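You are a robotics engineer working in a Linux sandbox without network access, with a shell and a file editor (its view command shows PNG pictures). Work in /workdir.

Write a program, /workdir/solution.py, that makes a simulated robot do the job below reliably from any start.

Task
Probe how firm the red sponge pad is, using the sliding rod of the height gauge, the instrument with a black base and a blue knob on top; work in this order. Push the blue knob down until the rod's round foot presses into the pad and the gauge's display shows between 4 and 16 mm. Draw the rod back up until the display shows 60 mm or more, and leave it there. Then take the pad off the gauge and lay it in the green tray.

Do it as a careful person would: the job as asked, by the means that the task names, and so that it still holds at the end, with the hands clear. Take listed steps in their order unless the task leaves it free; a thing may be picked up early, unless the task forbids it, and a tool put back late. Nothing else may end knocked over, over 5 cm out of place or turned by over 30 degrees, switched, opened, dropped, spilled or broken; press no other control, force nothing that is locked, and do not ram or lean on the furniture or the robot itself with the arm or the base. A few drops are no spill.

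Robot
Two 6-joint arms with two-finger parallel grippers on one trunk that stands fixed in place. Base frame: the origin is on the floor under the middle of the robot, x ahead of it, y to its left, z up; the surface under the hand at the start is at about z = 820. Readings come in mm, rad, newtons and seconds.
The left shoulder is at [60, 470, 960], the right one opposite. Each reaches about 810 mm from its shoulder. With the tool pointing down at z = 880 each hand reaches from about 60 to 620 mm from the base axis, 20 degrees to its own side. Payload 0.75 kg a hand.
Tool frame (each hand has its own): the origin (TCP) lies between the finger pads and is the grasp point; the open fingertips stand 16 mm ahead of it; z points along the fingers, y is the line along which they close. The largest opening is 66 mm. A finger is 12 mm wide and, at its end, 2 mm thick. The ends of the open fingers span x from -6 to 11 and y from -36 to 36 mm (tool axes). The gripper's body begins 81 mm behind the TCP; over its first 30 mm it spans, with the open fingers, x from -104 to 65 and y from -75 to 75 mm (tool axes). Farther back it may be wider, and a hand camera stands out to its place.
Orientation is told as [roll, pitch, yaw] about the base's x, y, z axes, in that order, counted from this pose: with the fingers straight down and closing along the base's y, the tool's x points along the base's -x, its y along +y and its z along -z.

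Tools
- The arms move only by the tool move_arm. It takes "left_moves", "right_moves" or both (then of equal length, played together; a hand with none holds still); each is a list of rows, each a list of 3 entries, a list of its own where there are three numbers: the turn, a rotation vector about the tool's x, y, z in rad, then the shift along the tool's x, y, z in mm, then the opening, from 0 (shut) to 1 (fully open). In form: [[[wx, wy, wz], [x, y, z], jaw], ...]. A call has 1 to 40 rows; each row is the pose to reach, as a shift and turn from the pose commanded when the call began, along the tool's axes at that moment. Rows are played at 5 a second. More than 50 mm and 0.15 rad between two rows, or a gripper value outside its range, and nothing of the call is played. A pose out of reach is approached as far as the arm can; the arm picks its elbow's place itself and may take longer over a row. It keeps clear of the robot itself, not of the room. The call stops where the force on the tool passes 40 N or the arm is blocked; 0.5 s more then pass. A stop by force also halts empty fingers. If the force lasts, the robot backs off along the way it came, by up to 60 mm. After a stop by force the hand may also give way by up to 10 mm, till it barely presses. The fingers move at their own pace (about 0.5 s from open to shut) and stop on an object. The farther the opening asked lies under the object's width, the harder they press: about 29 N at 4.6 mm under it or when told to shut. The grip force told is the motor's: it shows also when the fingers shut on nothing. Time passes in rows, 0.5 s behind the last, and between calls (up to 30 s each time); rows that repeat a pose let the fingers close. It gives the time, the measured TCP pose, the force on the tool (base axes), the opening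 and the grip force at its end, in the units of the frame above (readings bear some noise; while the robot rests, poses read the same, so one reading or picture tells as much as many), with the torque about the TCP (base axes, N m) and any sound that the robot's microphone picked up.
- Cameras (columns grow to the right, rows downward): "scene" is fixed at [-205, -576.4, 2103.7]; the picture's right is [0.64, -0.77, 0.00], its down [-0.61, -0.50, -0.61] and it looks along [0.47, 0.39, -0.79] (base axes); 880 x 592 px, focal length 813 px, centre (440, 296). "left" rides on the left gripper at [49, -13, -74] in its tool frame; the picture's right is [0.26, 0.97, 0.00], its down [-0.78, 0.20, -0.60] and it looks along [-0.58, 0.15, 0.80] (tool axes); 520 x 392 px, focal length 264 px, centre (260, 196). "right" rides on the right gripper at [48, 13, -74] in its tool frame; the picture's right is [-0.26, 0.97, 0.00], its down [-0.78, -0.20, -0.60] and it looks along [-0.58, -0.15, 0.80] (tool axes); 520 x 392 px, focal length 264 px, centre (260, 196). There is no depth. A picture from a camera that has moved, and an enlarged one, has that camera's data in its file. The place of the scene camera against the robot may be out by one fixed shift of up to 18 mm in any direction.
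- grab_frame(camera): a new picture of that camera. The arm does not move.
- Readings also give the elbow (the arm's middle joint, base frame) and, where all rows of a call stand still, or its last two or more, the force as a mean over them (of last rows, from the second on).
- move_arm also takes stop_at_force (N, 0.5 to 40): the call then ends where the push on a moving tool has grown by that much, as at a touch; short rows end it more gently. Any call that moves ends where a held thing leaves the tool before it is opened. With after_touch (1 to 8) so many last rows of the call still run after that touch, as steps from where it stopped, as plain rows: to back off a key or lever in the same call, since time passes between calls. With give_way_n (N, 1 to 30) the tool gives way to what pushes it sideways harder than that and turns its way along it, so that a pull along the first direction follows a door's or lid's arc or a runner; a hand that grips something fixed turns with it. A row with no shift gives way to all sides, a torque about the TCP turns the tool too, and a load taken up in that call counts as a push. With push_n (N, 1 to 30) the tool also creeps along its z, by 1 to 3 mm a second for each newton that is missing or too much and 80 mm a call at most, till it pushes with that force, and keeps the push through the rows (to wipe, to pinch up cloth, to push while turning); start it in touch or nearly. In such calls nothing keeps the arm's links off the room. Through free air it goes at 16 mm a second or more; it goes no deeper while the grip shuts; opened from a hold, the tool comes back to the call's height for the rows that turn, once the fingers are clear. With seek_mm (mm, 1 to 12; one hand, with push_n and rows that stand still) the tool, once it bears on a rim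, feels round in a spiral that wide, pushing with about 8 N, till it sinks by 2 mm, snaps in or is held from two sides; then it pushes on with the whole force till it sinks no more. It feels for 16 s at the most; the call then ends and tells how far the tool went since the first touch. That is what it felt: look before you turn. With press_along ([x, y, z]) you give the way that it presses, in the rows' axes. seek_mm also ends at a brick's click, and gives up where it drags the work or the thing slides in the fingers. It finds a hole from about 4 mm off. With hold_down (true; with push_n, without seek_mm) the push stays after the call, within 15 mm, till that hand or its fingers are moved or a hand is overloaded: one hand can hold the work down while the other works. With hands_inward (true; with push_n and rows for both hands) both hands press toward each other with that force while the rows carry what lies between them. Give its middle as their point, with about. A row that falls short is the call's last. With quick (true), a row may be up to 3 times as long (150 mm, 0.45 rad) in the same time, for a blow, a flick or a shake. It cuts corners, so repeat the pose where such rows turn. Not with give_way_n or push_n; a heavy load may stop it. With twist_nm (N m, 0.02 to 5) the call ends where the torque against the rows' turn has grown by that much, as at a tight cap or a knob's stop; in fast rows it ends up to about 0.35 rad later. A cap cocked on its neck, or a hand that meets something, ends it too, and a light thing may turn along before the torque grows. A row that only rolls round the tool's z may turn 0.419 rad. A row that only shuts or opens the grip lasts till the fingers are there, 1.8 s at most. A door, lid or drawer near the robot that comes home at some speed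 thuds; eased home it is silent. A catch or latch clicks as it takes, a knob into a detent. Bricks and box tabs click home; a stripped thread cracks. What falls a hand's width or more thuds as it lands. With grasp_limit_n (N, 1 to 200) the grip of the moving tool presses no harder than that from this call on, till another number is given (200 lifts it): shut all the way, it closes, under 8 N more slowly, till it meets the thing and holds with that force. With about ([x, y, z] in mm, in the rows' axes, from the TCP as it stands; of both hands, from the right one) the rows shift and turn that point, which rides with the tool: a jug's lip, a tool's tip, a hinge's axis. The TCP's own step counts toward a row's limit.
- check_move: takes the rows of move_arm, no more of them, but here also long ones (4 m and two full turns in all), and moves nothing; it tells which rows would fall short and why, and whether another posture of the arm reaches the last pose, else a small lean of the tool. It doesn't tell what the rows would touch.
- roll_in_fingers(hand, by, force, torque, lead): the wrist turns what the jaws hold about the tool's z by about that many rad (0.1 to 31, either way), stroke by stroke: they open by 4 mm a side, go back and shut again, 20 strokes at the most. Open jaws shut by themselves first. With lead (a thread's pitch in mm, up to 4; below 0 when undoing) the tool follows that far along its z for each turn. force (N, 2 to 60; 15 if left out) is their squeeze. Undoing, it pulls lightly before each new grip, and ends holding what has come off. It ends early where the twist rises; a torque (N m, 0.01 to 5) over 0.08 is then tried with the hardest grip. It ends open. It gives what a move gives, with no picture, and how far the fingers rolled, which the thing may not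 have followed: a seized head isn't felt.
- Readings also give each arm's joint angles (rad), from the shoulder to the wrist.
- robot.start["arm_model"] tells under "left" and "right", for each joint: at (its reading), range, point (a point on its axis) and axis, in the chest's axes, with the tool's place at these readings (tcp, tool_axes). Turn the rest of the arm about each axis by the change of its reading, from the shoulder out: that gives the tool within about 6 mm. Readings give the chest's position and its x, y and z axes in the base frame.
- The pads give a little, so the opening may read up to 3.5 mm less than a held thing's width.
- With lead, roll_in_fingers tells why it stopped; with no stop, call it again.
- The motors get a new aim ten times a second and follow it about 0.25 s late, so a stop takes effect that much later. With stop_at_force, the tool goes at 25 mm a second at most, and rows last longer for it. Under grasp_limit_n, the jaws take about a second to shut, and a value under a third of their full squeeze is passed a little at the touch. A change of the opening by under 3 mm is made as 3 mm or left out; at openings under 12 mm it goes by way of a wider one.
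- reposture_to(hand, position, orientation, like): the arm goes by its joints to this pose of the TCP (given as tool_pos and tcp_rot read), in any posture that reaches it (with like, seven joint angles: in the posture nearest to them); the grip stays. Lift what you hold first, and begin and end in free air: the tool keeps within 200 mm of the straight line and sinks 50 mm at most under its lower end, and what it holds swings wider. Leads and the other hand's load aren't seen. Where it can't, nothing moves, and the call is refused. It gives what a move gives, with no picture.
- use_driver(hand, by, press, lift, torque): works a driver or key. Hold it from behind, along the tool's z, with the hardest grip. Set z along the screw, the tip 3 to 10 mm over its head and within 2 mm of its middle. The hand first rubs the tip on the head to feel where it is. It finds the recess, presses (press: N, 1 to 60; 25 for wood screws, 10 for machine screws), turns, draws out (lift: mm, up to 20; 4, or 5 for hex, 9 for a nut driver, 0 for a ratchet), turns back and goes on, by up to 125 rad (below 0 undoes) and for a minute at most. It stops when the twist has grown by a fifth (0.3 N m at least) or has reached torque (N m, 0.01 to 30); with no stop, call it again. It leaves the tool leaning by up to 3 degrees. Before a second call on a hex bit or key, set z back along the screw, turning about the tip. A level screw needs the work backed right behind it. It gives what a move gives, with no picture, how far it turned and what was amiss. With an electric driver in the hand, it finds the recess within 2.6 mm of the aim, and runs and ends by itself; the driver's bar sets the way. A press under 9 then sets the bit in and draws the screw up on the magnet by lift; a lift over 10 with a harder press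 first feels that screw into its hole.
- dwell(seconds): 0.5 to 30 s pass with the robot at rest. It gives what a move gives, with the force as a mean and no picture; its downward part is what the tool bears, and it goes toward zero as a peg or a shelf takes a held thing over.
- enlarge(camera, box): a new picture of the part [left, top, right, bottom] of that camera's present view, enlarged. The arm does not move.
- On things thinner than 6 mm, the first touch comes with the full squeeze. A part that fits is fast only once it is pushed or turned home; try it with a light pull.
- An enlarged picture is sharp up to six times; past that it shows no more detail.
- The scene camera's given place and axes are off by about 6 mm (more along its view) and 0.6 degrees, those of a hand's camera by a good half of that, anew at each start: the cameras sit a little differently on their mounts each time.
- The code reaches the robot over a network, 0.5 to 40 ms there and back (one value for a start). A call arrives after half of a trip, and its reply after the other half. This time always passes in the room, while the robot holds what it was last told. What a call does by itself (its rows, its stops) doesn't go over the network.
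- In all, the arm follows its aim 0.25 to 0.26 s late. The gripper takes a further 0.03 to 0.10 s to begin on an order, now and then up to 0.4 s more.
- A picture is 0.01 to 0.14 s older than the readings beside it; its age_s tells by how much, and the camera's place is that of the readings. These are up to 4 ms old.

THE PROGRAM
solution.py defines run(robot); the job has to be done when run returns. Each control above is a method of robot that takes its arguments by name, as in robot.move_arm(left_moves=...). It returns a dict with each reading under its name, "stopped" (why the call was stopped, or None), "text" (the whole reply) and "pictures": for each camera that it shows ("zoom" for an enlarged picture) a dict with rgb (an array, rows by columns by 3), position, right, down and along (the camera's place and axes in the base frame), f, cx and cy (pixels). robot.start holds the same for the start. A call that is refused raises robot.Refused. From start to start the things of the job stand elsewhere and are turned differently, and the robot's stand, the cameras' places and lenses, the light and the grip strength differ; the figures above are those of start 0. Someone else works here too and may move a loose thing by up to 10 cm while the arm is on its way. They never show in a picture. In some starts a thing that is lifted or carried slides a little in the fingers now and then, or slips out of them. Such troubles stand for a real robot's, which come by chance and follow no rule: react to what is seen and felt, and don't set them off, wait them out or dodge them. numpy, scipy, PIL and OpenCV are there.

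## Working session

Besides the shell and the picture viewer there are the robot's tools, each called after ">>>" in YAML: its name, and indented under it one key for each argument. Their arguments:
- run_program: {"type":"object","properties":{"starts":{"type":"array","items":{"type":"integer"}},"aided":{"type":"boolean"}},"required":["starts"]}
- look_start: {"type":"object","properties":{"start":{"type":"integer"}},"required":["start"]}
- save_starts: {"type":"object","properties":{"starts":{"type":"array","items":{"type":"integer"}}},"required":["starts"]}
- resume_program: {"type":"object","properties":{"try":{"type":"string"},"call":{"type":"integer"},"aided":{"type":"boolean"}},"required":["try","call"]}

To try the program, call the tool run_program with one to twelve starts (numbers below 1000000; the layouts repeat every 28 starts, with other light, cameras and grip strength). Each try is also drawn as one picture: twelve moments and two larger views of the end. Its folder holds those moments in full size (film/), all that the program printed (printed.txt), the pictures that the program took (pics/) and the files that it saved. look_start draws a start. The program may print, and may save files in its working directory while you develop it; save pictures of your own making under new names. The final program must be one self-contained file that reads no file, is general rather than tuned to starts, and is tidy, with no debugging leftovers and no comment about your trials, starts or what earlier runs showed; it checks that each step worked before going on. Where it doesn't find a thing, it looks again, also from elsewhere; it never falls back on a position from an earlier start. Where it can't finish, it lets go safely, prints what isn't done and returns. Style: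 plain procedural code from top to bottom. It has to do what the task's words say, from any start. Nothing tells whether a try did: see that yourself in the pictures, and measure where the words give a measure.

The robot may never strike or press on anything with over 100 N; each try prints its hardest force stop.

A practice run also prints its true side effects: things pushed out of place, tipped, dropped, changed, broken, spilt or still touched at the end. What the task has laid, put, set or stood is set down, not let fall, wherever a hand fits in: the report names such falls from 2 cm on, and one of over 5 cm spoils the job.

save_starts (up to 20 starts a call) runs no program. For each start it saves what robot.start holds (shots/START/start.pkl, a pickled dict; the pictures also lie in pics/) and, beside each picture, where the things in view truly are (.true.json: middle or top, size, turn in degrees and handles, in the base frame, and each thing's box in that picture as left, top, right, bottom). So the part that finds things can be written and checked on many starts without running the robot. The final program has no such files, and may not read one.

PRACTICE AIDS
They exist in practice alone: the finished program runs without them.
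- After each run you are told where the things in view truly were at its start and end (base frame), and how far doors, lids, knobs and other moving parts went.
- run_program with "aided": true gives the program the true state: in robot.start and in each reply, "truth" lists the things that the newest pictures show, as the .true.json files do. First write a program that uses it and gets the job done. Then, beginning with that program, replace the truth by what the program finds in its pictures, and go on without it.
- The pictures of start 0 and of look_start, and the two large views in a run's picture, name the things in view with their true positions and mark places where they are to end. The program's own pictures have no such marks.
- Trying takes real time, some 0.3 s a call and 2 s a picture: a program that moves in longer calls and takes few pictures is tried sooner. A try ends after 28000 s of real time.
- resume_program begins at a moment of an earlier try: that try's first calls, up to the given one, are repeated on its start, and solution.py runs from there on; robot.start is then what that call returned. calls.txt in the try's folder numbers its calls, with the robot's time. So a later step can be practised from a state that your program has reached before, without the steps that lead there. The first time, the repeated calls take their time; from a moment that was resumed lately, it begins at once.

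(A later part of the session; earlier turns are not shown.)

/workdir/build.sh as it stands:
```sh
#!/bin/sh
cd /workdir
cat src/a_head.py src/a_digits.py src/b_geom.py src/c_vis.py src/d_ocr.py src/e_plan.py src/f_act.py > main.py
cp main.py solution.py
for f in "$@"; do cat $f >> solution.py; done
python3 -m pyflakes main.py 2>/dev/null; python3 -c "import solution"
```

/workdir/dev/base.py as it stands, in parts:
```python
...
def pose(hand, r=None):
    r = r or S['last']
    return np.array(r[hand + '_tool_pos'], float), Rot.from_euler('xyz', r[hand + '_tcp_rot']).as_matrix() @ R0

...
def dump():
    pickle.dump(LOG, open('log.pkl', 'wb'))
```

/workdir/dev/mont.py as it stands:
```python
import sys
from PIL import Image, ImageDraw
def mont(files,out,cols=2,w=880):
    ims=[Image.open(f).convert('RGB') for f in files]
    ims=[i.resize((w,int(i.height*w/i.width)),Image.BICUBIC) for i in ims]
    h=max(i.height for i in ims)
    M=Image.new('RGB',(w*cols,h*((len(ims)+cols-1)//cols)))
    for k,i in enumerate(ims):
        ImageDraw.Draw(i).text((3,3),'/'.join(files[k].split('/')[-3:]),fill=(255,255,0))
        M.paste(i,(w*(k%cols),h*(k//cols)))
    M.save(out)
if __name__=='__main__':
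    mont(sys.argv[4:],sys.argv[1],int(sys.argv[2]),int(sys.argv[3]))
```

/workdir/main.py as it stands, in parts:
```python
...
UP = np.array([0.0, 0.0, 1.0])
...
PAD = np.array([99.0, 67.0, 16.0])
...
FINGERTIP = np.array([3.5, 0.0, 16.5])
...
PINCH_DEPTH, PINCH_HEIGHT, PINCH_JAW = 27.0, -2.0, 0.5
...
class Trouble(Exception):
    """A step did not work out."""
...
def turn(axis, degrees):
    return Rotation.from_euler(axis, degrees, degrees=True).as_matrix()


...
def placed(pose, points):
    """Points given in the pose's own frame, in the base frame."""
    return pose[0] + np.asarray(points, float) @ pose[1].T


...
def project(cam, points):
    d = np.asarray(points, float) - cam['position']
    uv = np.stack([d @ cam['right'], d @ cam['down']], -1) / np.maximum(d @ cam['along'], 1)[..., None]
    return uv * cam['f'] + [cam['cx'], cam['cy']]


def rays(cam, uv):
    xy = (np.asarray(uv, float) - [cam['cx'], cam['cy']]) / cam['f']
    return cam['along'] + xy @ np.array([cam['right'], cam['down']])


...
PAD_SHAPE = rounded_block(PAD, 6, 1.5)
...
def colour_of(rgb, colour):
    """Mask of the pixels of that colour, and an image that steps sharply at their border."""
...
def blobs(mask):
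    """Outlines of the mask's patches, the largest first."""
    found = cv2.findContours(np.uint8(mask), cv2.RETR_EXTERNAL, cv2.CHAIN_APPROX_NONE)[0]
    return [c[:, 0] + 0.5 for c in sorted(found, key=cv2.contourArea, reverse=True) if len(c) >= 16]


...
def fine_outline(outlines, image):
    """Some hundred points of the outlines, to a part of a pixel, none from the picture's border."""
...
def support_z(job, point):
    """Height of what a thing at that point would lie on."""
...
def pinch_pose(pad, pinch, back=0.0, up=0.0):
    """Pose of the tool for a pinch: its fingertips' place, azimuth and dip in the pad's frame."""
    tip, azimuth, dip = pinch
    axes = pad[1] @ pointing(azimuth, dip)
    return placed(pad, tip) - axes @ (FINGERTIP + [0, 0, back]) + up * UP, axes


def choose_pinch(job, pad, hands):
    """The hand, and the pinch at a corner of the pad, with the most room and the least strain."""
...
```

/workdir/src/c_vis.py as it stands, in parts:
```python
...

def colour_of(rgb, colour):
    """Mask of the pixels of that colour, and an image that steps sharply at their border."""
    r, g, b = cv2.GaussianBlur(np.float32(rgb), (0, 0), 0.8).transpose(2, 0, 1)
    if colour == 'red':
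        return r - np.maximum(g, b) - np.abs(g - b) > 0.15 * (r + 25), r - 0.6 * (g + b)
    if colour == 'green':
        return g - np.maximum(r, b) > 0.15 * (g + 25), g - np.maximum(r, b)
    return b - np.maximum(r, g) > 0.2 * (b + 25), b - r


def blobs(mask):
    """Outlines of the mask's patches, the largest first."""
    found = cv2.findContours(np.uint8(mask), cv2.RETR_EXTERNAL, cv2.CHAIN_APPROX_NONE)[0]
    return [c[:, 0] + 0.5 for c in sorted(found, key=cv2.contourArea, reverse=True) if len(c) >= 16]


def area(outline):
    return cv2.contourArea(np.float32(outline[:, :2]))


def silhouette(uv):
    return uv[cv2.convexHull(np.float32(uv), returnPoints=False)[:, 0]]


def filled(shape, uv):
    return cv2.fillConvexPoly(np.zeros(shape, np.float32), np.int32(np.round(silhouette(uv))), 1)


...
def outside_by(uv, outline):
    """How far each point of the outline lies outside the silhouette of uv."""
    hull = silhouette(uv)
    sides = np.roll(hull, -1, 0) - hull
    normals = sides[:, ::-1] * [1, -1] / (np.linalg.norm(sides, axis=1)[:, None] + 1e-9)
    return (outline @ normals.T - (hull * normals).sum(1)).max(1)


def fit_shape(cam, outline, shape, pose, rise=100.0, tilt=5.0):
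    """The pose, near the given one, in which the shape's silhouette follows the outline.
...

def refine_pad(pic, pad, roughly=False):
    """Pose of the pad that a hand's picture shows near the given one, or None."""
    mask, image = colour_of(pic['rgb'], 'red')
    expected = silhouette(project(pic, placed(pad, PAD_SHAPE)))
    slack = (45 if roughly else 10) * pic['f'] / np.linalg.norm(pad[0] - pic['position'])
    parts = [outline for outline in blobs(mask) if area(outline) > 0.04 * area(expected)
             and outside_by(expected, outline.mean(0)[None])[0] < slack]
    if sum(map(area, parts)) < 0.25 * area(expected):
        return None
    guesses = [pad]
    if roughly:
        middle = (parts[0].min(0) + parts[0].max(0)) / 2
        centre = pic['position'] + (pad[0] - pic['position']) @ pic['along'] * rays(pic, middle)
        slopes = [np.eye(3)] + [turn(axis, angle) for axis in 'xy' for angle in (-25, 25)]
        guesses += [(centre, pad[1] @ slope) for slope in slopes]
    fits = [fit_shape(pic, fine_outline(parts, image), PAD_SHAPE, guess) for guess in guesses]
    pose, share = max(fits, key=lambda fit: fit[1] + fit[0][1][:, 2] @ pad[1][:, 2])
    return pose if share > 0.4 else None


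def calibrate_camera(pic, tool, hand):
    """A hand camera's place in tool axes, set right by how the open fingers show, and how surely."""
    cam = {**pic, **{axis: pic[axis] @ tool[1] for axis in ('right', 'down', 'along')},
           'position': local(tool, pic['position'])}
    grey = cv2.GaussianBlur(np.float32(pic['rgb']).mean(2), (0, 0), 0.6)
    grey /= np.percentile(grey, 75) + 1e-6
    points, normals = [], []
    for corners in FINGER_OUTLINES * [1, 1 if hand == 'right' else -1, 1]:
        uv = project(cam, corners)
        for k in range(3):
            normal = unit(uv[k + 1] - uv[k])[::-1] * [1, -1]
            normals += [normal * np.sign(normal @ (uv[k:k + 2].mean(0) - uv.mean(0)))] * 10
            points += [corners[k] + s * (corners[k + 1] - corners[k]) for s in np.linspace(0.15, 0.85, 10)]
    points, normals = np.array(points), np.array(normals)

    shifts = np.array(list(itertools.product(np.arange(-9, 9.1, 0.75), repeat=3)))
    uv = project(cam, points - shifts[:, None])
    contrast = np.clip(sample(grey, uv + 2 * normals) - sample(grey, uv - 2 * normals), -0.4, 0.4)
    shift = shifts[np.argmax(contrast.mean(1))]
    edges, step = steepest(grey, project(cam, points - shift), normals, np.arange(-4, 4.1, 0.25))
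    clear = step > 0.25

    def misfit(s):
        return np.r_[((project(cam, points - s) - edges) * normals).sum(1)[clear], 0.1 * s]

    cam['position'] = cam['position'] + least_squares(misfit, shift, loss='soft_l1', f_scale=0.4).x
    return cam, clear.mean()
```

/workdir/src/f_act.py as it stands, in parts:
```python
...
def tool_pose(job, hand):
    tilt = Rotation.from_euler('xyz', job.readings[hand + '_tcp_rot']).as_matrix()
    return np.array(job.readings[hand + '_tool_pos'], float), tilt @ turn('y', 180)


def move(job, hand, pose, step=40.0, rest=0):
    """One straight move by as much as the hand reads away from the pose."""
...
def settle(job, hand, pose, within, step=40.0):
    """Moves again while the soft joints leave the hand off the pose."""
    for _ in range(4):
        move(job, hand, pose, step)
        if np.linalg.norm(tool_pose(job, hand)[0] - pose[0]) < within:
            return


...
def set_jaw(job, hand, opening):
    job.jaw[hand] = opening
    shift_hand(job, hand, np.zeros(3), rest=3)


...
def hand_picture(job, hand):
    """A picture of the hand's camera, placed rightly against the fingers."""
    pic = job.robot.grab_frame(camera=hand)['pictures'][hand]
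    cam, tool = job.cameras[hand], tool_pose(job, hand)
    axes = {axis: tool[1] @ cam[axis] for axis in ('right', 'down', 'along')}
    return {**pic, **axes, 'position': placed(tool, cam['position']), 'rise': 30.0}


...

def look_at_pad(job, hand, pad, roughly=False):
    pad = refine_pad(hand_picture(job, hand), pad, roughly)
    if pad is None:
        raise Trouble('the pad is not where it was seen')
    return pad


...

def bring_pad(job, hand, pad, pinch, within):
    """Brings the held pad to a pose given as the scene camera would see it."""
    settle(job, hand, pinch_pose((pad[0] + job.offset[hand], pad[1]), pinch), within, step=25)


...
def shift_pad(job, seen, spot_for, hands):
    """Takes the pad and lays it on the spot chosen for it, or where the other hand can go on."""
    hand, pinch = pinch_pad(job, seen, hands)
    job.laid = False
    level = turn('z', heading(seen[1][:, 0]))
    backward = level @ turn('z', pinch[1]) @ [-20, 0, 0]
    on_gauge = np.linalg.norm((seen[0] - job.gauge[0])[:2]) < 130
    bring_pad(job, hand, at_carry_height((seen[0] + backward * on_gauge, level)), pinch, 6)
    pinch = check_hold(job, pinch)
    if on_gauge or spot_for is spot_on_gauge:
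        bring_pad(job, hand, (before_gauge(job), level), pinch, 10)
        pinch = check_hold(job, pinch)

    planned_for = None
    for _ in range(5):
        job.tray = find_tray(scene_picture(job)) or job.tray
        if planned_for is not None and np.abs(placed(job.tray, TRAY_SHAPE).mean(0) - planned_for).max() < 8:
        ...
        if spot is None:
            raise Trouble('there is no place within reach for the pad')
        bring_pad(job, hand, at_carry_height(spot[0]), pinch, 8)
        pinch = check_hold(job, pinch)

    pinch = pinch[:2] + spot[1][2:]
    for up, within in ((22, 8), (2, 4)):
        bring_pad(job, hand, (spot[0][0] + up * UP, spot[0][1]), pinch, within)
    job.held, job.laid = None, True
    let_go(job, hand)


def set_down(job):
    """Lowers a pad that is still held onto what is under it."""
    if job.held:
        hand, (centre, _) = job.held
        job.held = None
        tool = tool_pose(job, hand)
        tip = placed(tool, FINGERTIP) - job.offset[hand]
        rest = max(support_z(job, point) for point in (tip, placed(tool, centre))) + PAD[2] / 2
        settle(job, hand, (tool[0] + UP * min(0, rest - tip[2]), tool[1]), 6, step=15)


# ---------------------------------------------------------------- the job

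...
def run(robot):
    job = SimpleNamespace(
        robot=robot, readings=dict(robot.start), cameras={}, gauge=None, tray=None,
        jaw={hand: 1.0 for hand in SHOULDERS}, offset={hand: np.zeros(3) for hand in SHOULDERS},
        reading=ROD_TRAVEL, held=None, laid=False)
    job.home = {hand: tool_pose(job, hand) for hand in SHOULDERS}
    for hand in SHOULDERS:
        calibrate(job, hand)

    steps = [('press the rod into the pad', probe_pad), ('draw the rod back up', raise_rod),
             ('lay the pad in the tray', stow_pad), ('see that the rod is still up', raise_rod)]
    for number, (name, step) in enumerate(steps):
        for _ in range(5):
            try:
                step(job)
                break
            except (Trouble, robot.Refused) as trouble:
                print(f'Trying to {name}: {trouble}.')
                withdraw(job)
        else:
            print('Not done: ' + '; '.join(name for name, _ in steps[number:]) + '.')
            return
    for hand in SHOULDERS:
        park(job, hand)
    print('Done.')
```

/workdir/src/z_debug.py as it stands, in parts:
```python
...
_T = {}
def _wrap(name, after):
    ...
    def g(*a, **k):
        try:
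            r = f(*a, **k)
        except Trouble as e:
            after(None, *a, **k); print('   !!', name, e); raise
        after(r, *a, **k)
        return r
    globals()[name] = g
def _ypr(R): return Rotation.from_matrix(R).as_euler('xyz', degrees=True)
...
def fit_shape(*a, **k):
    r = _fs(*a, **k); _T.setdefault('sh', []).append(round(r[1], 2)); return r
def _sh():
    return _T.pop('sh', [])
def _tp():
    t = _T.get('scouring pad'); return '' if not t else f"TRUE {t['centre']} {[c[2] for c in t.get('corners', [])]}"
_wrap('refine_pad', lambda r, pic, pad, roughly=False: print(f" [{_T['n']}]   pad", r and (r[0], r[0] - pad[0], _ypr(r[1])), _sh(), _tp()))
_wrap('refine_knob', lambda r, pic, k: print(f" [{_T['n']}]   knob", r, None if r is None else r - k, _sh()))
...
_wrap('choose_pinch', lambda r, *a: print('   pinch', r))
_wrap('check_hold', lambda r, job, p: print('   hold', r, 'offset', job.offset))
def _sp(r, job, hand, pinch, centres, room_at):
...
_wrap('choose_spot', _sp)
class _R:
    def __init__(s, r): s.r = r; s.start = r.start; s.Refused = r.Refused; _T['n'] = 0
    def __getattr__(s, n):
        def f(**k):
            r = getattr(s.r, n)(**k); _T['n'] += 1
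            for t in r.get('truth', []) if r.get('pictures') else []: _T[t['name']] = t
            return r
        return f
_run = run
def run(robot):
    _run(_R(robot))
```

```bash
cd /workdir; head -62 runs/009_start1/printed.txt | cut -c1-200; python3 dev/mont.py /tmp/m.png 4 480 runs/009_start1/pics/{091,093,095,097}_right.png runs/009_start21/pics/{108,110,114,118}_right.png
```

```text
   cam right [ 46.5  15.9 -73.8] 1.0
   cam left [ 50.9 -14.9 -74.5] 1.0
 [1]   gauge (array([ 530.4, -204.5,  820. ]), np.float64(-0.3))
 [1]   find green (array([353.1, 212.9, 840. ]), np.float64(172.5)) 1.0
 [1]   find red (array([ 517.2, -213.1,  848. ]), np.float64(89.8)) 0.78
 [1]   find red (array([ 511.6, -207.5,  868. ]), np.float64(90.4)) 0.77
 [2] t=4.0 l to [ 346.9  -56.  1074. ] err [-3.1  4.5 -1.8] [1.4 0.3 0.5] F [-5.4, 15.4, -4.9] w 66.0 0.1  
 [3]   display 68.7
 [4] t=6.5 r to [ 447.8 -192.4 1181.7] err [-1.7 -0.3 -5.7] [-0.8  1.  -0.2] F [-9.1, -11.8, -7.5] w 66.0 0.1  
 [5]   knob [ 538.7 -220.2 1141.1] [  8.4 -15.8  -6.9] [np.float64(1.0)]
 [6] t=7.5 r to [ 488.2 -212.8 1161.7] err [0.4 3.5 9.3] [ 0.8 -0.8 -0. ] F [-1.7, -0.8, 4.7] w 66.0 0.0  
 [7] t=8.3 r to [ 488.2 -212.8 1161.7] err [ 1.4  0.7 -0.2] [ 0.  -0.3 -0.1] F [1.6, 3.9, 6.7] w 66.0 0.0  
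 [8]   knob [ 535.9 -219.1 1142.7] [-2.8  1.1  1.7] [np.float64(1.0)]
 [9] t=9.3 r to [ 510.3 -215.3 1153.2] err [-2.5 -1.6 -5.5] [-0.7  0.4  0.3] F [-12.2, -10.0, -6.8] w 66.0 0.2  
 [10] t=10.1 r to [ 510.3 -215.3 1153.2] err [ 0.3 -0.9 -0.6] [-0.3  0.   0.2] F [-12.4, -10.4, -5.9] w 66.0 0.0  
 [11]   knob [ 536.4 -218.6 1143.3] [0.5 0.5 0.5] [np.float64(1.0)]
 [12] t=11.2 r to [ 537.1 -218.7 1145.1] err [ 0.9  0.4 -0.2] [ 0.3  0.1 -0.5] F [-13.0, -10.6, -7.0] w 66.0 0.0  
 [13] t=12.7 r to [ 538.  -218.3 1144.9] err [ 0.8 -0.4 -0.4] [-0.1  0.1  0.2] F [-14.0, -14.0, -1.1] w 24.9 32.9  
 [14] t=14.4 r to [ 538.8 -218.7 1095.8] err [ 0.  -0.5  9.7] [ 0.2 -0.8 -0. ] F [0.0, 4.3, 8.2] w 24.9 33.2  
 [15]   display 28.9
 [16] t=15.5 r to [ 538.8 -219.2 1096.6] err [ 0.1  0.  -0.4] [ 0.   0.1 -0.1] F [-1.8, 1.5, 7.4] w 24.9 32.8  
 [17]   display 19.4
 [18] t=16.5 r to [ 538.9 -219.2 1088.2] err [ 0.2 -0.2  3.9] [-0.1 -0.7  0. ] F [1.4, 5.1, 10.8] w 24.9 33.1  
 [19]   display 15.2
 [20] t=17.5 r to [ 539.1 -219.4 1084.1] err [ 0.2 -0.2  6.8] [-0.  -0.9  0.2] F [3.6, 6.9, 15.0] w 24.6 33.0  
 [21]   display 14.2
 [22] t=18.6 r to [ 539.3 -219.6 1082.9] err [0.1 0.1 6.9] [ 0.1 -0.7  0.2] F [4.0, 7.2, 18.2] w 24.6 33.0  
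 [23]   display 13.0
Rod pressed down: the display shows 13.0 mm.
 [24] t=20.6 r to [ 539.4 -219.5 1143.5] err [  0.5   0.7 -41. ] [-0.3  4.5 -0.6] F [-17.3, -11.6, -3.9] w 24.4 33.5  
 [25]   display 26.7
 [26] t=22.4 r to [ 539.9 -218.8 1142.5] err [ 2.6  0.8 -7.3] [-0.4  0.7 -0.5] F [-13.9, -8.8, -7.3] w 24.4 32.7  
 [27]   display 59.2
 [28] t=23.5 r to [ 542.5 -218.  1142.8] err [-0.2 -0.1 -0.2] [-0.  -0.1  0.2] F [-11.5, -7.3, -7.0] w 24.2 33.0  
 [29]   display 66.9
 [30] t=26.4 r to [ 542.3 -218.1 1142.6] err [-2.2  0.2 -0.6] [-0.2  0.4 -0.3] F [-4.0, -4.8, -3.2] w 66.0 0.1  
 [31] t=27.6 r to [ 513.2 -213.2 1154.4] err [ 4.7  3.1 11.3] [ 0.1 -1.7  1. ] F [13.5, 12.2, 5.4] w 66.0 0.1  
 [32] t=28.5 r to [ 446.2 -197.5 1198.9] err [-0.4 -2.3  2.7] [-0.  -0.3  0.1] F [9.5, 13.2, 6.2] w 66.0 0.1  
 [33]   display 66.6
Rod drawn up: the display shows 66.6 mm.
 [34] t=30.9 r to [ 300.6 -469.9 1157.9] err [-4.6 -1.7  0.4] [ 1.2 -1.3 -0.2] F [-9.7, 1.0, -12.0] w 66.0 0.0  
 [35] t=34.3 l to [ 300.1  470.1 1158.1] err [  1.6  -2.4 -11.7] [-1.3 -0.3 -0.3] F [-8.6, -1.1, -10.9] w 66.0 0.0  
 [36]   gauge (array([ 532.8, -204.2,  820. ]), np.float64(-0.3))
 [36]   find green (array([353.1, 212.9, 840. ]), np.float64(172.5)) 1.0
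 [36]   find red (array([ 517.3, -212.6,  848. ]), np.float64(89.5)) 0.76
 [36]   find red (array([ 511.7, -207. ,  868. ]), np.float64(90.0)) 0.76
   pinch ('right', (array([-30.4,  14.4,  -2. ]), np.float64(-45.0), 40))
 [37] t=37.2 r to [ 431.  -324.  1006.4] err [-1.7 -0.7  5.1] [-0.2 -0.3  0.2] F [0.3, -1.4, 6.3] w 66.0 0.0  
 [38] t=38.2 r to [ 452.7 -302.4  950.7] err [0.1 2.1 1.5] [ 0.2 -0.4  0.2] F [2.9, -0.8, 5.5] w 66.0 0.1  
 [39]   pad (array([ 515.5, -209.5,  872.8]), array([-2.2, 11.7,  4.8]), array([-0.5, -0.4, 90.3])) [np.float64(1.0), np.float64(1.0), np.float64(1.0), np.float64(1.0), np.float64(1.0), np.float64(1.0
 [40] t=39.5 r to [ 472.1 -269.5  931. ] err [-2.8 -2.8 -7.9] [-0.4  1.2 -0.1] F [-11.4, -5.4, 2.8] w 66.0 0.1  
 [41]   pad (array([ 516.1, -209.6,  872. ]), array([ 0.7, -0.1, -0.8]), array([-0.5, -0.5, 90.4])) [np.float64(0.97)] TRUE [513.0, -209.0, 868.0] [867.0, 869.0, 869.0, 869.0]
 [42] t=40.5 r to [ 483.7 -258.7  909.4] err [ 0.7 -1.6 -1.5] [-0.1  0.1 -0.1] F [-11.1, -4.5, 3.4] w 66.0 0.0  
 [43]   pad (array([ 516.5, -210.2,  872.1]), array([ 0.3, -0.6,  0.1]), array([-0.6, -0.5, 90.3])) [np.float64(0.81)] TRUE [513.0, -209.0, 868.0] [867.0, 869.0, 869.0, 869.0]
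 [44] t=41.5 r to [ 492.1 -250.9  892. ] err [ 0.3 -0.6  1.7] [0.1 0.1 0.1] F [-10.6, -6.0, 4.1] w 66.0 0.1  
 [45]   pad None [np.float64(0.24)] TRUE [513.0, -209.0, 868.0] [867.0, 869.0, 869.0, 869.0]
Trying to lay the pad in the tray: the pad is not where it was seen.
 [46] t=42.8 r to [ 476.1 -268.1  922.7] err [ 3.1  5.5 -8.6] [-0.3  0.3 -0.1] F [13.2, 5.6, -6.6] w 66.0 0.1  
 [47] t=43.7 r to [ 435.7 -306.8  964.6] err [ 1.1 -0.8  2.6] [ 0.4 -0.2  0.1] F [12.3, 4.0, -1.9] w 66.0 0.1  
 [48] t=46.0 r to [ 300.6 -469.9 1157.9] err [-5.8 -1.   1.1] [ 0.4 -1.   0.6] F [-9.5, 1.3, -11.8] w 66.0 0.0  
 [49]   gauge (array([ 532.8, -204.2,  820. ]), np.float64(-0.3))
 [49]   find green (array([353.1, 212.9, 840. ]), np.float64(172.5)) 1.0Traceback (most recent call last):
  File "/workdir/dev/mont.py", line 13, in <module>
    mont(sys.argv[4:],sys.argv[1],int(sys.argv[2]),int(sys.argv[3]))
    ~~~~^^^^^^^^^^^^^^^^^^^^^^^^^^^^^^^^^^^^^^^^^^^^^^^^^^^^^^^^^^^^
  File "/workdir/dev/mont.py", line 4, in mont
    ims=[Image.open(f).convert('RGB') for f in files]
         ~~~~~~~~~~^^^
    fp = builtins.open(filename, "rb")
FileNotFoundError: [Errno 2] No such file or directory: 'runs/009_start1/pics/091_right.png'
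```

View /tmp/m.png

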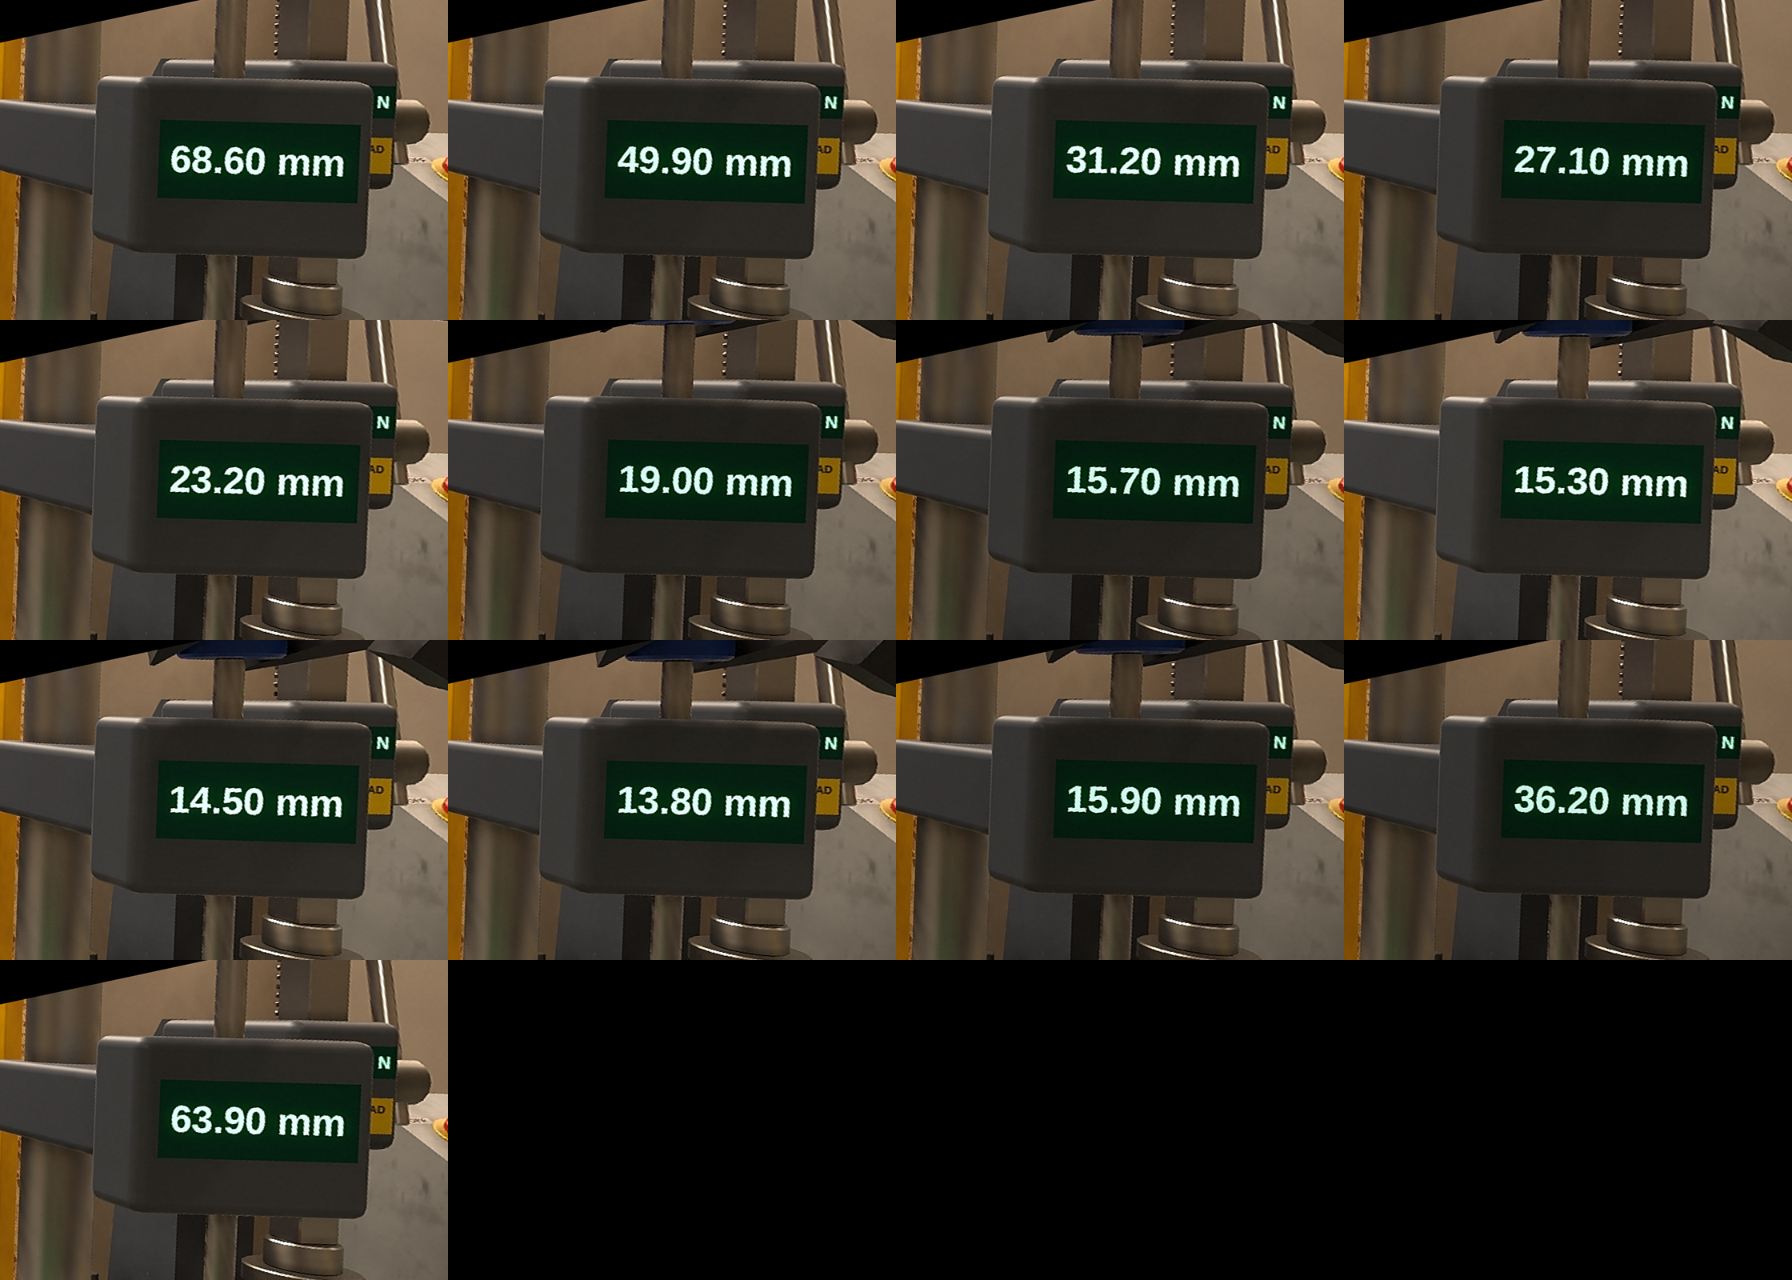

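```bash
cd /workdir; ls runs/009_start1/pics | grep png | tr '\n' ' '; echo; ls runs/009_start21/pics | grep png | tr '\n' ' '; head -5 runs/009_start1/calls.txt | cut -c1-200;  cat runs/009_start1/pics/000_right.json
```

```text
000_left.png 000_right.png 000_scene.png 001_scene.png 003_zoom.png 006_right.png 009_right.png 012_right.png 017_zoom.png 019_zoom.png 021_zoom.png 023_zoom.png 026_zoom.png 028_zoom.png 030_zoom.png 032_zoom.png 037_zoom.png 041_scene.png 044_right.png 047_right.png 049_right.png 051_right.png 056_scene.png 059_right.png 061_right.png 064_right.png 066_right.png 071_scene.png 074_right.png 076_right.png 079_right.png 081_right.png 086_scene.png 089_right.png 092_right.png 094_right.png 096_right.png 101_scene.png 104_right.png 106_right.png 109_right.png 111_right.png 
000_left.png 000_right.png 000_scene.png 001_scene.png 003_zoom.png 006_right.png 008_right.png 010_right.png 018_zoom.png 020_zoom.png 022_zoom.png 024_zoom.png 027_zoom.png 029_zoom.png 031_zoom.png 033_zoom.png 036_zoom.png 038_zoom.png 043_zoom.png 047_scene.png 050_right.png 053_right.png 055_right.png 057_right.png 062_scene.png 065_right.png 068_right.png 070_right.png 072_right.png 074_right.png 076_right.png 078_right.png 083_scene.png 086_right.png 089_right.png 091_right.png 093_right.png 098_scene.png 101_right.png 104_right.png 106_right.png 108_right.png 110_right.png 112_right.png 115_right.png 119_scene.png 122_right.png 125_right.png 127_right.png 129_right.png 131_right.png 133_right.png 135_right.png 1 0.3 s grab_frame
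2 4.0 s move_arm
3 4.1 s enlarge
4 6.5 s move_arm
5 6.5 s grab_frame
{"position": [252.4, -457.2, 1231.6], "right": [0.2537, 0.9673, -0.0002], "down": [0.7795, -0.2043, 0.5922], "along": [0.5728, -0.1503, -0.8058], "f": 264.3, "cx": 260.0, "cy": 196.0, "age_s": 0.022}
```

```bash
cd /workdir; python3 dev/mont.py /tmp/m.png 4 480 runs/009_start1/pics/{044,047,049,051}_right.png runs/009_start21/pics/{122,125,129,133}_right.png
```

```text
(no output)
```

View /tmp/m.png

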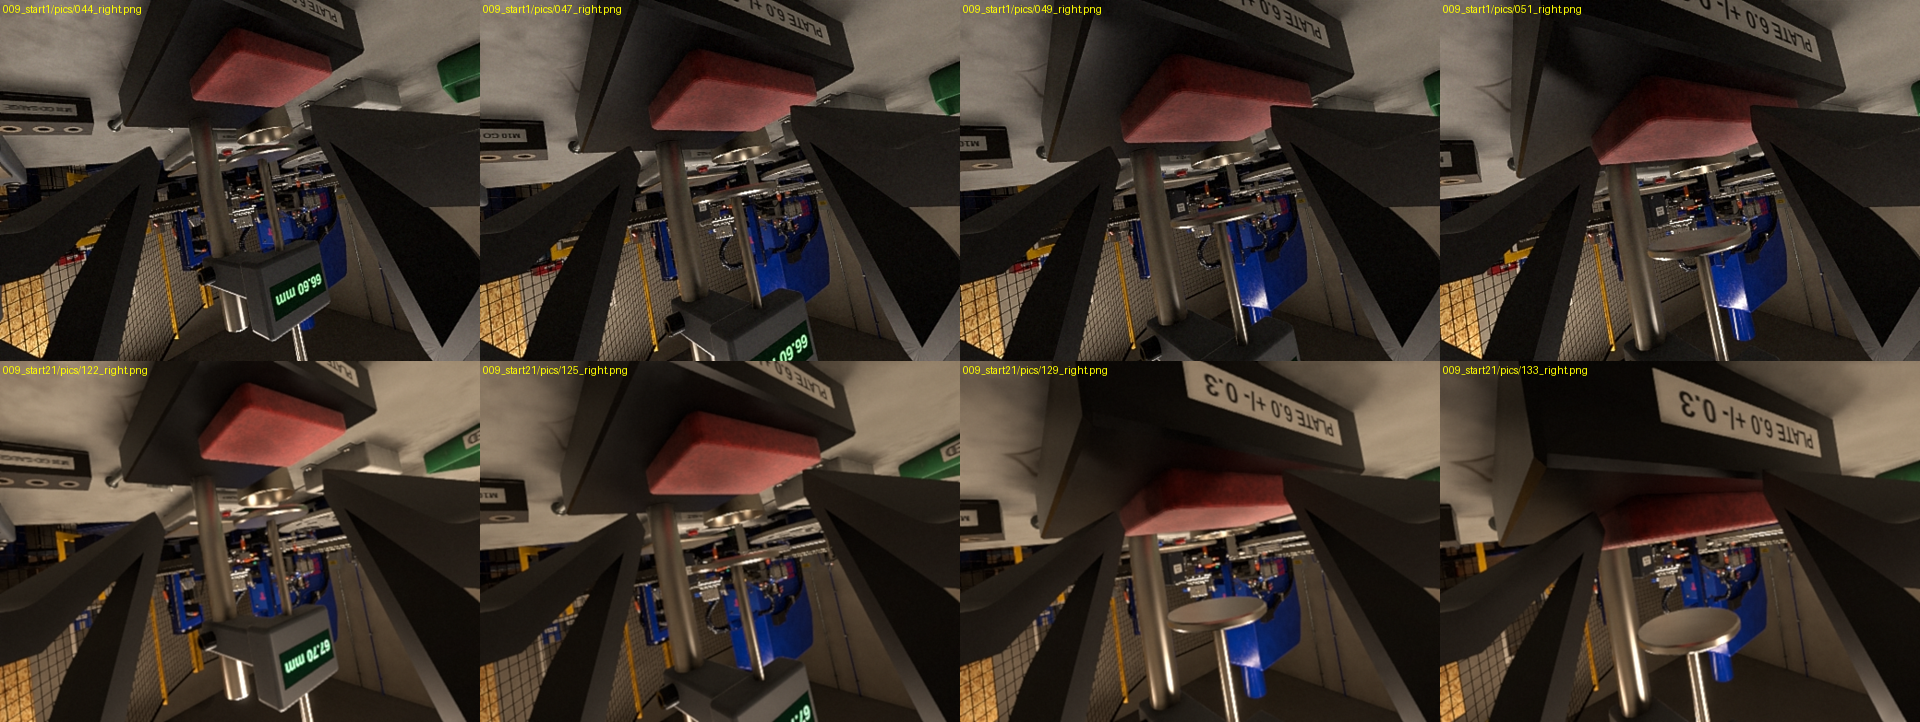

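```bash
cd /workdir; cat > /tmp/t.py <<'EOF'
import sys; sys.path.insert(0,'.')
from main import *
fs=[f'runs/009_start1/pics/{n}_right.png' for n in ('047','049','051')]+[f'runs/009_start21/pics/{n}_right.png' for n in ('125','127','129')]
rows=[]
for f in fs:
    rgb=cv2.imread(f)[...,::-1][20:200,120:420]
    r,g,b=cv2.GaussianBlur(np.float32(rgb),(0,0),.8).transpose(2,0,1)
    red=(r-np.maximum(g,b)-np.abs(g-b))/(r+25)
    im=np.uint8(255*(rgb/255.)**.6).copy()
    m,ch=colour_of(rgb,'red')
    im=cv2.resize(im,None,fx=2,fy=2,interpolation=cv2.INTER_CUBIC)
    for p in fine_outline(blobs(m)[:2],ch): cv2.circle(im,(int(p[0]*2),int(p[1]*2)),1,(0,255,0))
    c=cv2.resize(cv2.applyColorMap(np.uint8(np.clip(red*500,0,255)),cv2.COLORMAP_JET)[...,::-1],None,fx=2,fy=2)
    c2=cv2.resize(cv2.applyColorMap(np.uint8(np.clip(ch*4+40,0,255)),cv2.COLORMAP_JET)[...,::-1],None,fx=2,fy=2)
    rows.append(np.hstack([im,c,c2]))
cv2.imwrite('/tmp/m.png',cv2.resize(np.vstack(rows)[...,::-1],None,fx=.75,fy=.75))
EOF
python3 /tmp/t.py
```

```text
(no output)
```

View /tmp/m.png

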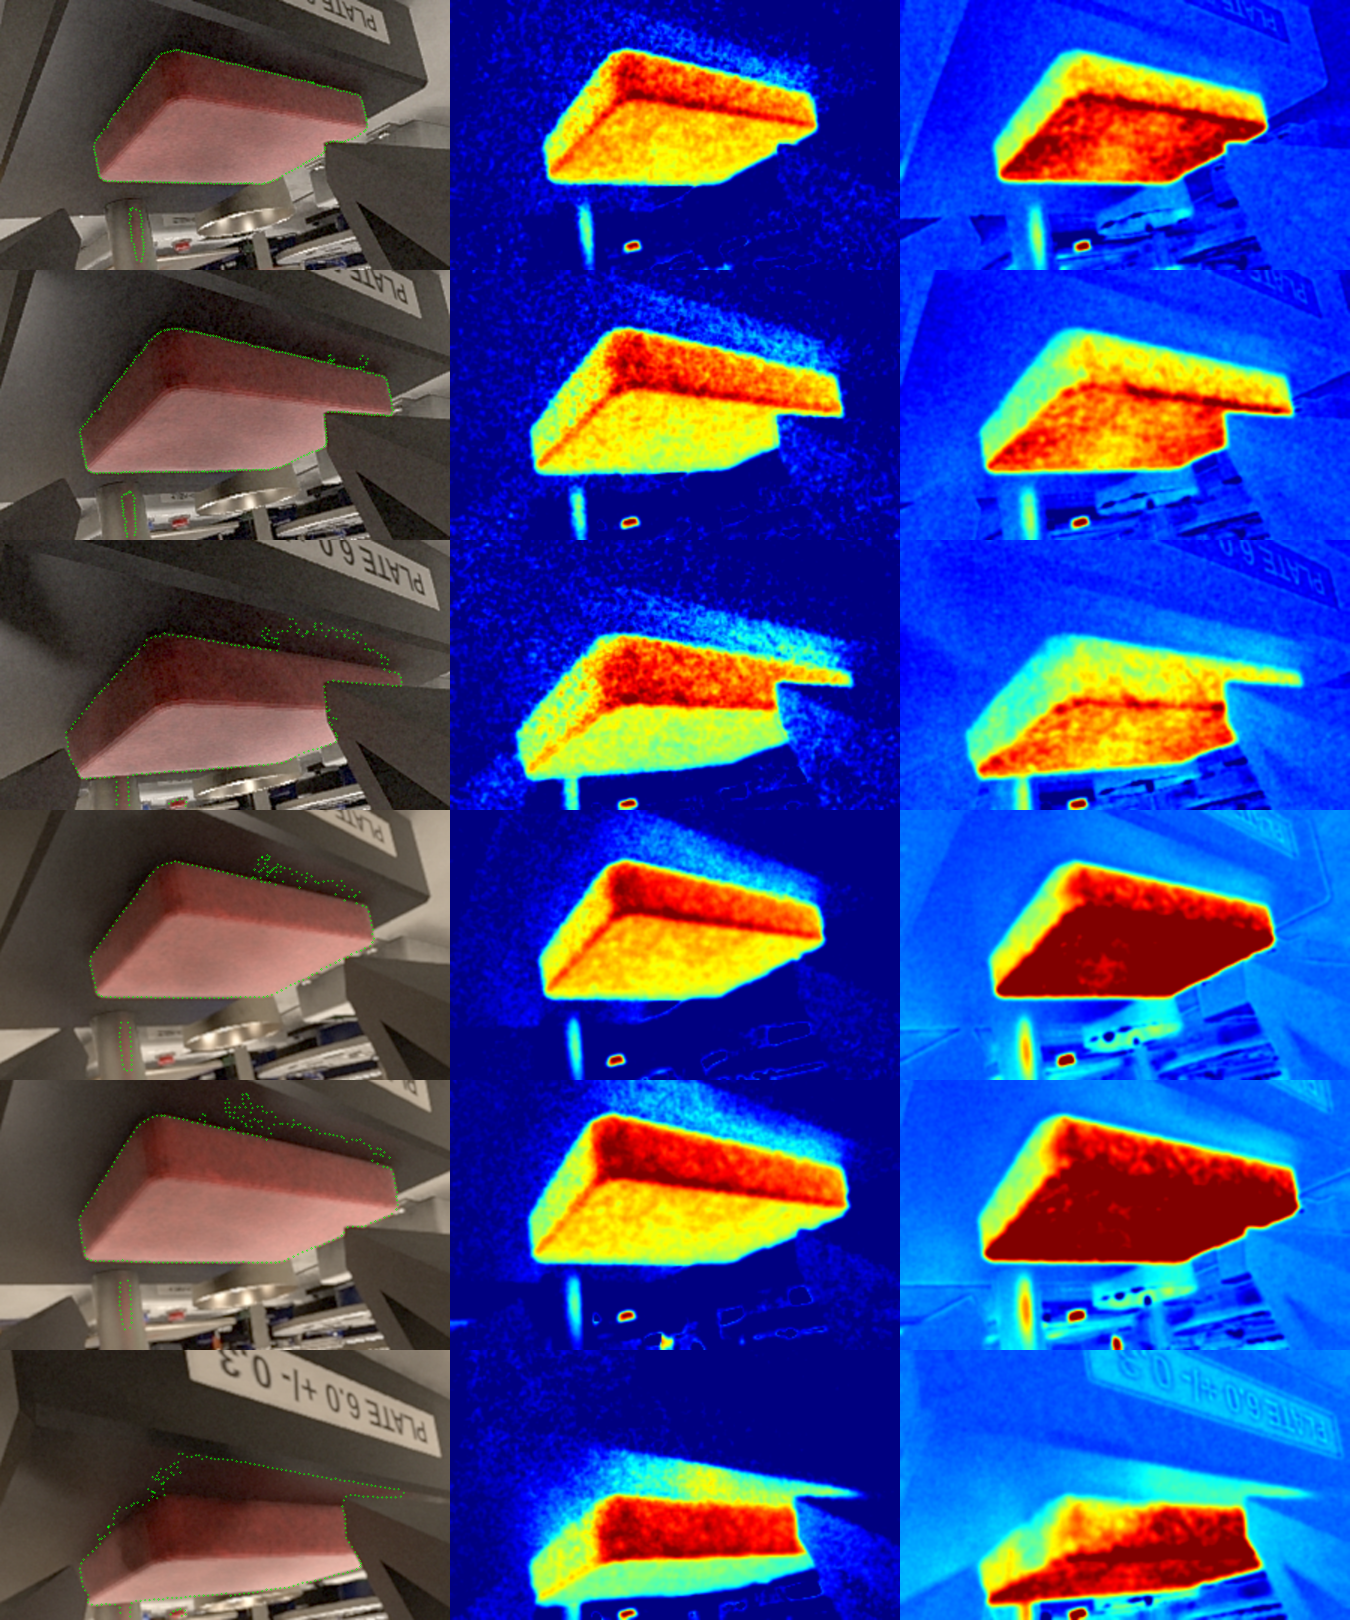

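```bash
cd /workdir; python3 - <<'EOF'
s=open('src/c_vis.py').read()
a=s.index('def colour_of'); b=s.index('def blobs')
s=s[:a]+'''def colour_of(rgb, colour, near=None):
    """Mask of the pixels of that colour, and an image that steps sharply at their border.

    With the mask of a region, what is much paler than the colour in there (reflections) is left out.
    """
    r, g, b = cv2.GaussianBlur(np.float32(rgb), (0, 0), 0.8).transpose(2, 0, 1)
    if colour == 'red':
        purity, least, image = (r - np.maximum(g, b) - np.abs(g - b)) / (r + 25), 0.15, r - 0.6 * (g + b)
    elif colour == 'green':
        purity, least, image = (g - np.maximum(r, b)) / (g + 25), 0.15, g - np.maximum(r, b)
    else:
        purity, least, image = (b - np.maximum(r, g)) / (b + 25), 0.2, b - r
    if near is not None and np.any(purity * near > least):
        least = max(least, 0.64 * np.median(purity[purity * near > least]))
        purity = cv2.GaussianBlur(purity, (0, 0), 1.2)
    return purity > least, image


'''+s[b:]
a=s.index('def refine_pad'); b=s.index('def calibrate_camera')
s=s[:a]+'''def refine_pad(pic, pad, roughly=False):
    """Pose of the pad that a hand's picture shows near the given one, and how well it fits."""
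    expected = silhouette(project(pic, placed(pad, PAD_SHAPE)))
    mask, image = colour_of(pic['rgb'], 'red', filled(pic['rgb'].shape[:2], expected))
    slack = (45 if roughly else 10) * pic['f'] / np.linalg.norm(pad[0] - pic['position'])
    parts = [outline for outline in blobs(mask) if area(outline) > 0.06 * area(expected)
             and outside_by(expected, outline.mean(0)[None])[0] < slack]
    if sum(map(area, parts)) < 0.25 * area(expected):
        return pad, 0.0
    guesses = [pad]
    if roughly:
        middle = (parts[0].min(0) + parts[0].max(0)) / 2
        centre = pic['position'] + (pad[0] - pic['position']) @ pic['along'] * rays(pic, middle)
        slopes = [np.eye(3)] + [turn(axis, angle) for axis in 'xy' for angle in (-25, 25)]
        guesses += [(centre, pad[1] @ slope) for slope in slopes]
    fits = [fit_shape(pic, fine_outline(parts, image), PAD_SHAPE, guess) for guess in guesses]
    return max(fits, key=lambda fit: fit[1] + fit[0][1][:, 2] @ pad[1][:, 2])


'''+s[b:]
open('src/c_vis.py','w').write(s)

s=open('src/f_act.py').read()
a=s.index('def look_at_pad'); b=s.index('def bring_pad')
s=s[:a]+'''def is_level(pad):
    return pad[1][2, 2] > np.cos(np.radians(12))


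def approach_pad(job, seen, hands):
    """Goes to where a hand's camera has a clear view of the pad. Returns hand, pinch and pad's pose."""
    hand, pinch = choose_pinch(job, seen, hands)
    pad = seen[0] + job.offset[hand], seen[1]
    for _ in range(3):
        move(job, hand, pinch_pose(pad, pinch, 120, 50))
        settle(job, hand, pinch_pose(pad, pinch, 80, 20), 12)
        pad, share = refine_pad(hand_picture(job, hand), pad, roughly=True)
        if share < 0.4 or np.linalg.norm(pad[0] - seen[0] - job.offset[hand]) > 45:
            raise Trouble('the pad is not where it was seen')
        if is_level(pad):
            break
        leaning = seen[0] + UP * (np.ptp(placed(pad, PAD_SHAPE)[:, 2]) - PAD[2]) / 2, pad[1]
        tried, pinch = pinch, choose_pinch(job, leaning, [hand])[1]
        if pinch[1] == tried[1]:
            break
    return hand, pinch, pad


def pinch_pad(job, seen, hands):
    """Pinches a corner of the pad, steering by the hand's camera. Returns the hand and the pinch."""
    hand, pinch, pad = approach_pad(job, seen, hands)
    for back, up in ((40, 22), (20, 14)):
        move(job, hand, pinch_pose(pad, pinch, back, up), step=15)
        nearer, share = refine_pad(hand_picture(job, hand), pad)
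        if share < 0.2 or np.linalg.norm(nearer[0] - pad[0]) > 12:
            raise Trouble('the pad has moved')
        if share > 0.7:
            pad = nearer
    move(job, hand, pinch_pose(pad, pinch, 5, 6), step=15)
    settle(job, hand, pinch_pose(pad, pinch), 2.5, step=15)
    if is_level(pad):
        job.offset[hand] = pad[0] - seen[0]
    for opening in (0.75, PINCH_JAW):
        set_jaw(job, hand, opening)
    job.holder = hand
    check_hold(job)
    return hand, pinch


def check_hold(job):
    """Sees that there is red between the fingertips."""
    pic = hand_picture(job, job.holder)
    gap = placed(tool_pose(job, job.holder), FINGERTIP + list(itertools.product((-3, 3), (-9, 9), (-4, 0))))
    region = filled(pic['rgb'].shape[:2], project(pic, gap)) > 0
    if colour_of(pic['rgb'], 'red')[0][region].mean() < 0.3:
        job.holder = None
        raise Trouble('the pad is not in the fingers')


'''+s[b:]
s=s.replace("pinch = check_hold(job, pinch)","check_hold(job)").replace("job.held, job.laid = None, True","job.holder, job.laid = None, True").replace("held=None","holder=None")
a=s.index('def set_down'); b=s.index('# ---------------------------------------------------------------- the job')
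s=s[:a]+'''def set_down(job):
    """Lowers a pad that is still held onto what is under it."""
    hand, job.holder = job.holder, None
    if hand:
        position, axes = tool_pose(job, hand)
        tip = placed((position, axes), FINGERTIP) - job.offset[hand]
        rest = max(support_z(job, tip + ahead * axes[:, 2]) for ahead in (0, 50)) + PAD[2] / 2
        settle(job, hand, (position + UP * min(0, rest - tip[2]), axes), 6, step=15)


'''+s[b:]
open('src/f_act.py','w').write(s)

s=open('src/z_debug.py').read()
s=s.replace("""r and (r[0], r[0] - pad[0], _ypr(r[1])), _sh(), _tp()))""","""r[0][0], r[0][0] - pad[0], _ypr(r[0][1]), _sh(), _tp()))""")
s=s.replace("append(round(r[1], 2))","append(round(float(r[1]), 2))")
s=s.replace("""_wrap('check_hold', lambda r, job, p: print('   hold', r, 'offset', job.offset))""","""_wrap('check_hold', lambda r, job: print(f" [{_T['n']}]   hold", job.holder, 'offset', job.offset.get(job.holder), _tp()))""")
s=s.replace("""        after(r, *a, **k)
""","""        after(r, *a, **k)
        if name in ('refine_pad', 'refine_knob', 'display_value', 'hand_picture'): _L.append((name, _T['n'], a if name != 'hand_picture' else (a[1], tool_pose(*a)), k, r, _T.get('scouring pad')))
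""").replace("_T = {}","_T = {}; _L = []")
s=s.replace("class _R:","_wrap('hand_picture', lambda *a: 0)\nclass _R:")
s=s.replace("    _run(_R(robot))\n","""    import io, contextlib
    out = io.StringIO()
    try:
        with contextlib.redirect_stdout(out): _run(_R(robot))
    finally:
        open('trace.txt', 'w').write(out.getvalue()); _pk.dump(_L, open('log.pkl', 'wb'))
        print('\\n'.join(l for l in out.getvalue().split('\\n') if not l.startswith(' ')))
""")
open('src/z_debug.py','w').write(s)
EOF
./build.sh src/z_debug.py
cat > /tmp/t.py <<'EOF'
import sys; sys.path.insert(0,'.')
from main import *
fs=[f'runs/009_start1/pics/{n}_right.png' for n in ('047','049','051')]+[f'runs/009_start21/pics/{n}_right.png' for n in ('125','127','129')]
rows=[]
for f in fs:
    rgb=cv2.imread(f)[...,::-1][20:200,120:420]
    im=np.uint8(255*(rgb/255.)**.6).copy()
    m,ch=colour_of(rgb,'red',np.ones(rgb.shape[:2]))
    im=cv2.resize(im,None,fx=2,fy=2,interpolation=cv2.INTER_CUBIC)
    for p in fine_outline(blobs(m)[:1],ch): cv2.circle(im,(int(p[0]*2),int(p[1]*2)),1,(0,255,0))
    rows.append(im)
cv2.imwrite('/tmp/m.png',np.vstack([np.hstack(rows[:3]),np.hstack(rows[3:])])[...,::-1])
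EOF
python3 /tmp/t.py
```

```text
(no output)
```

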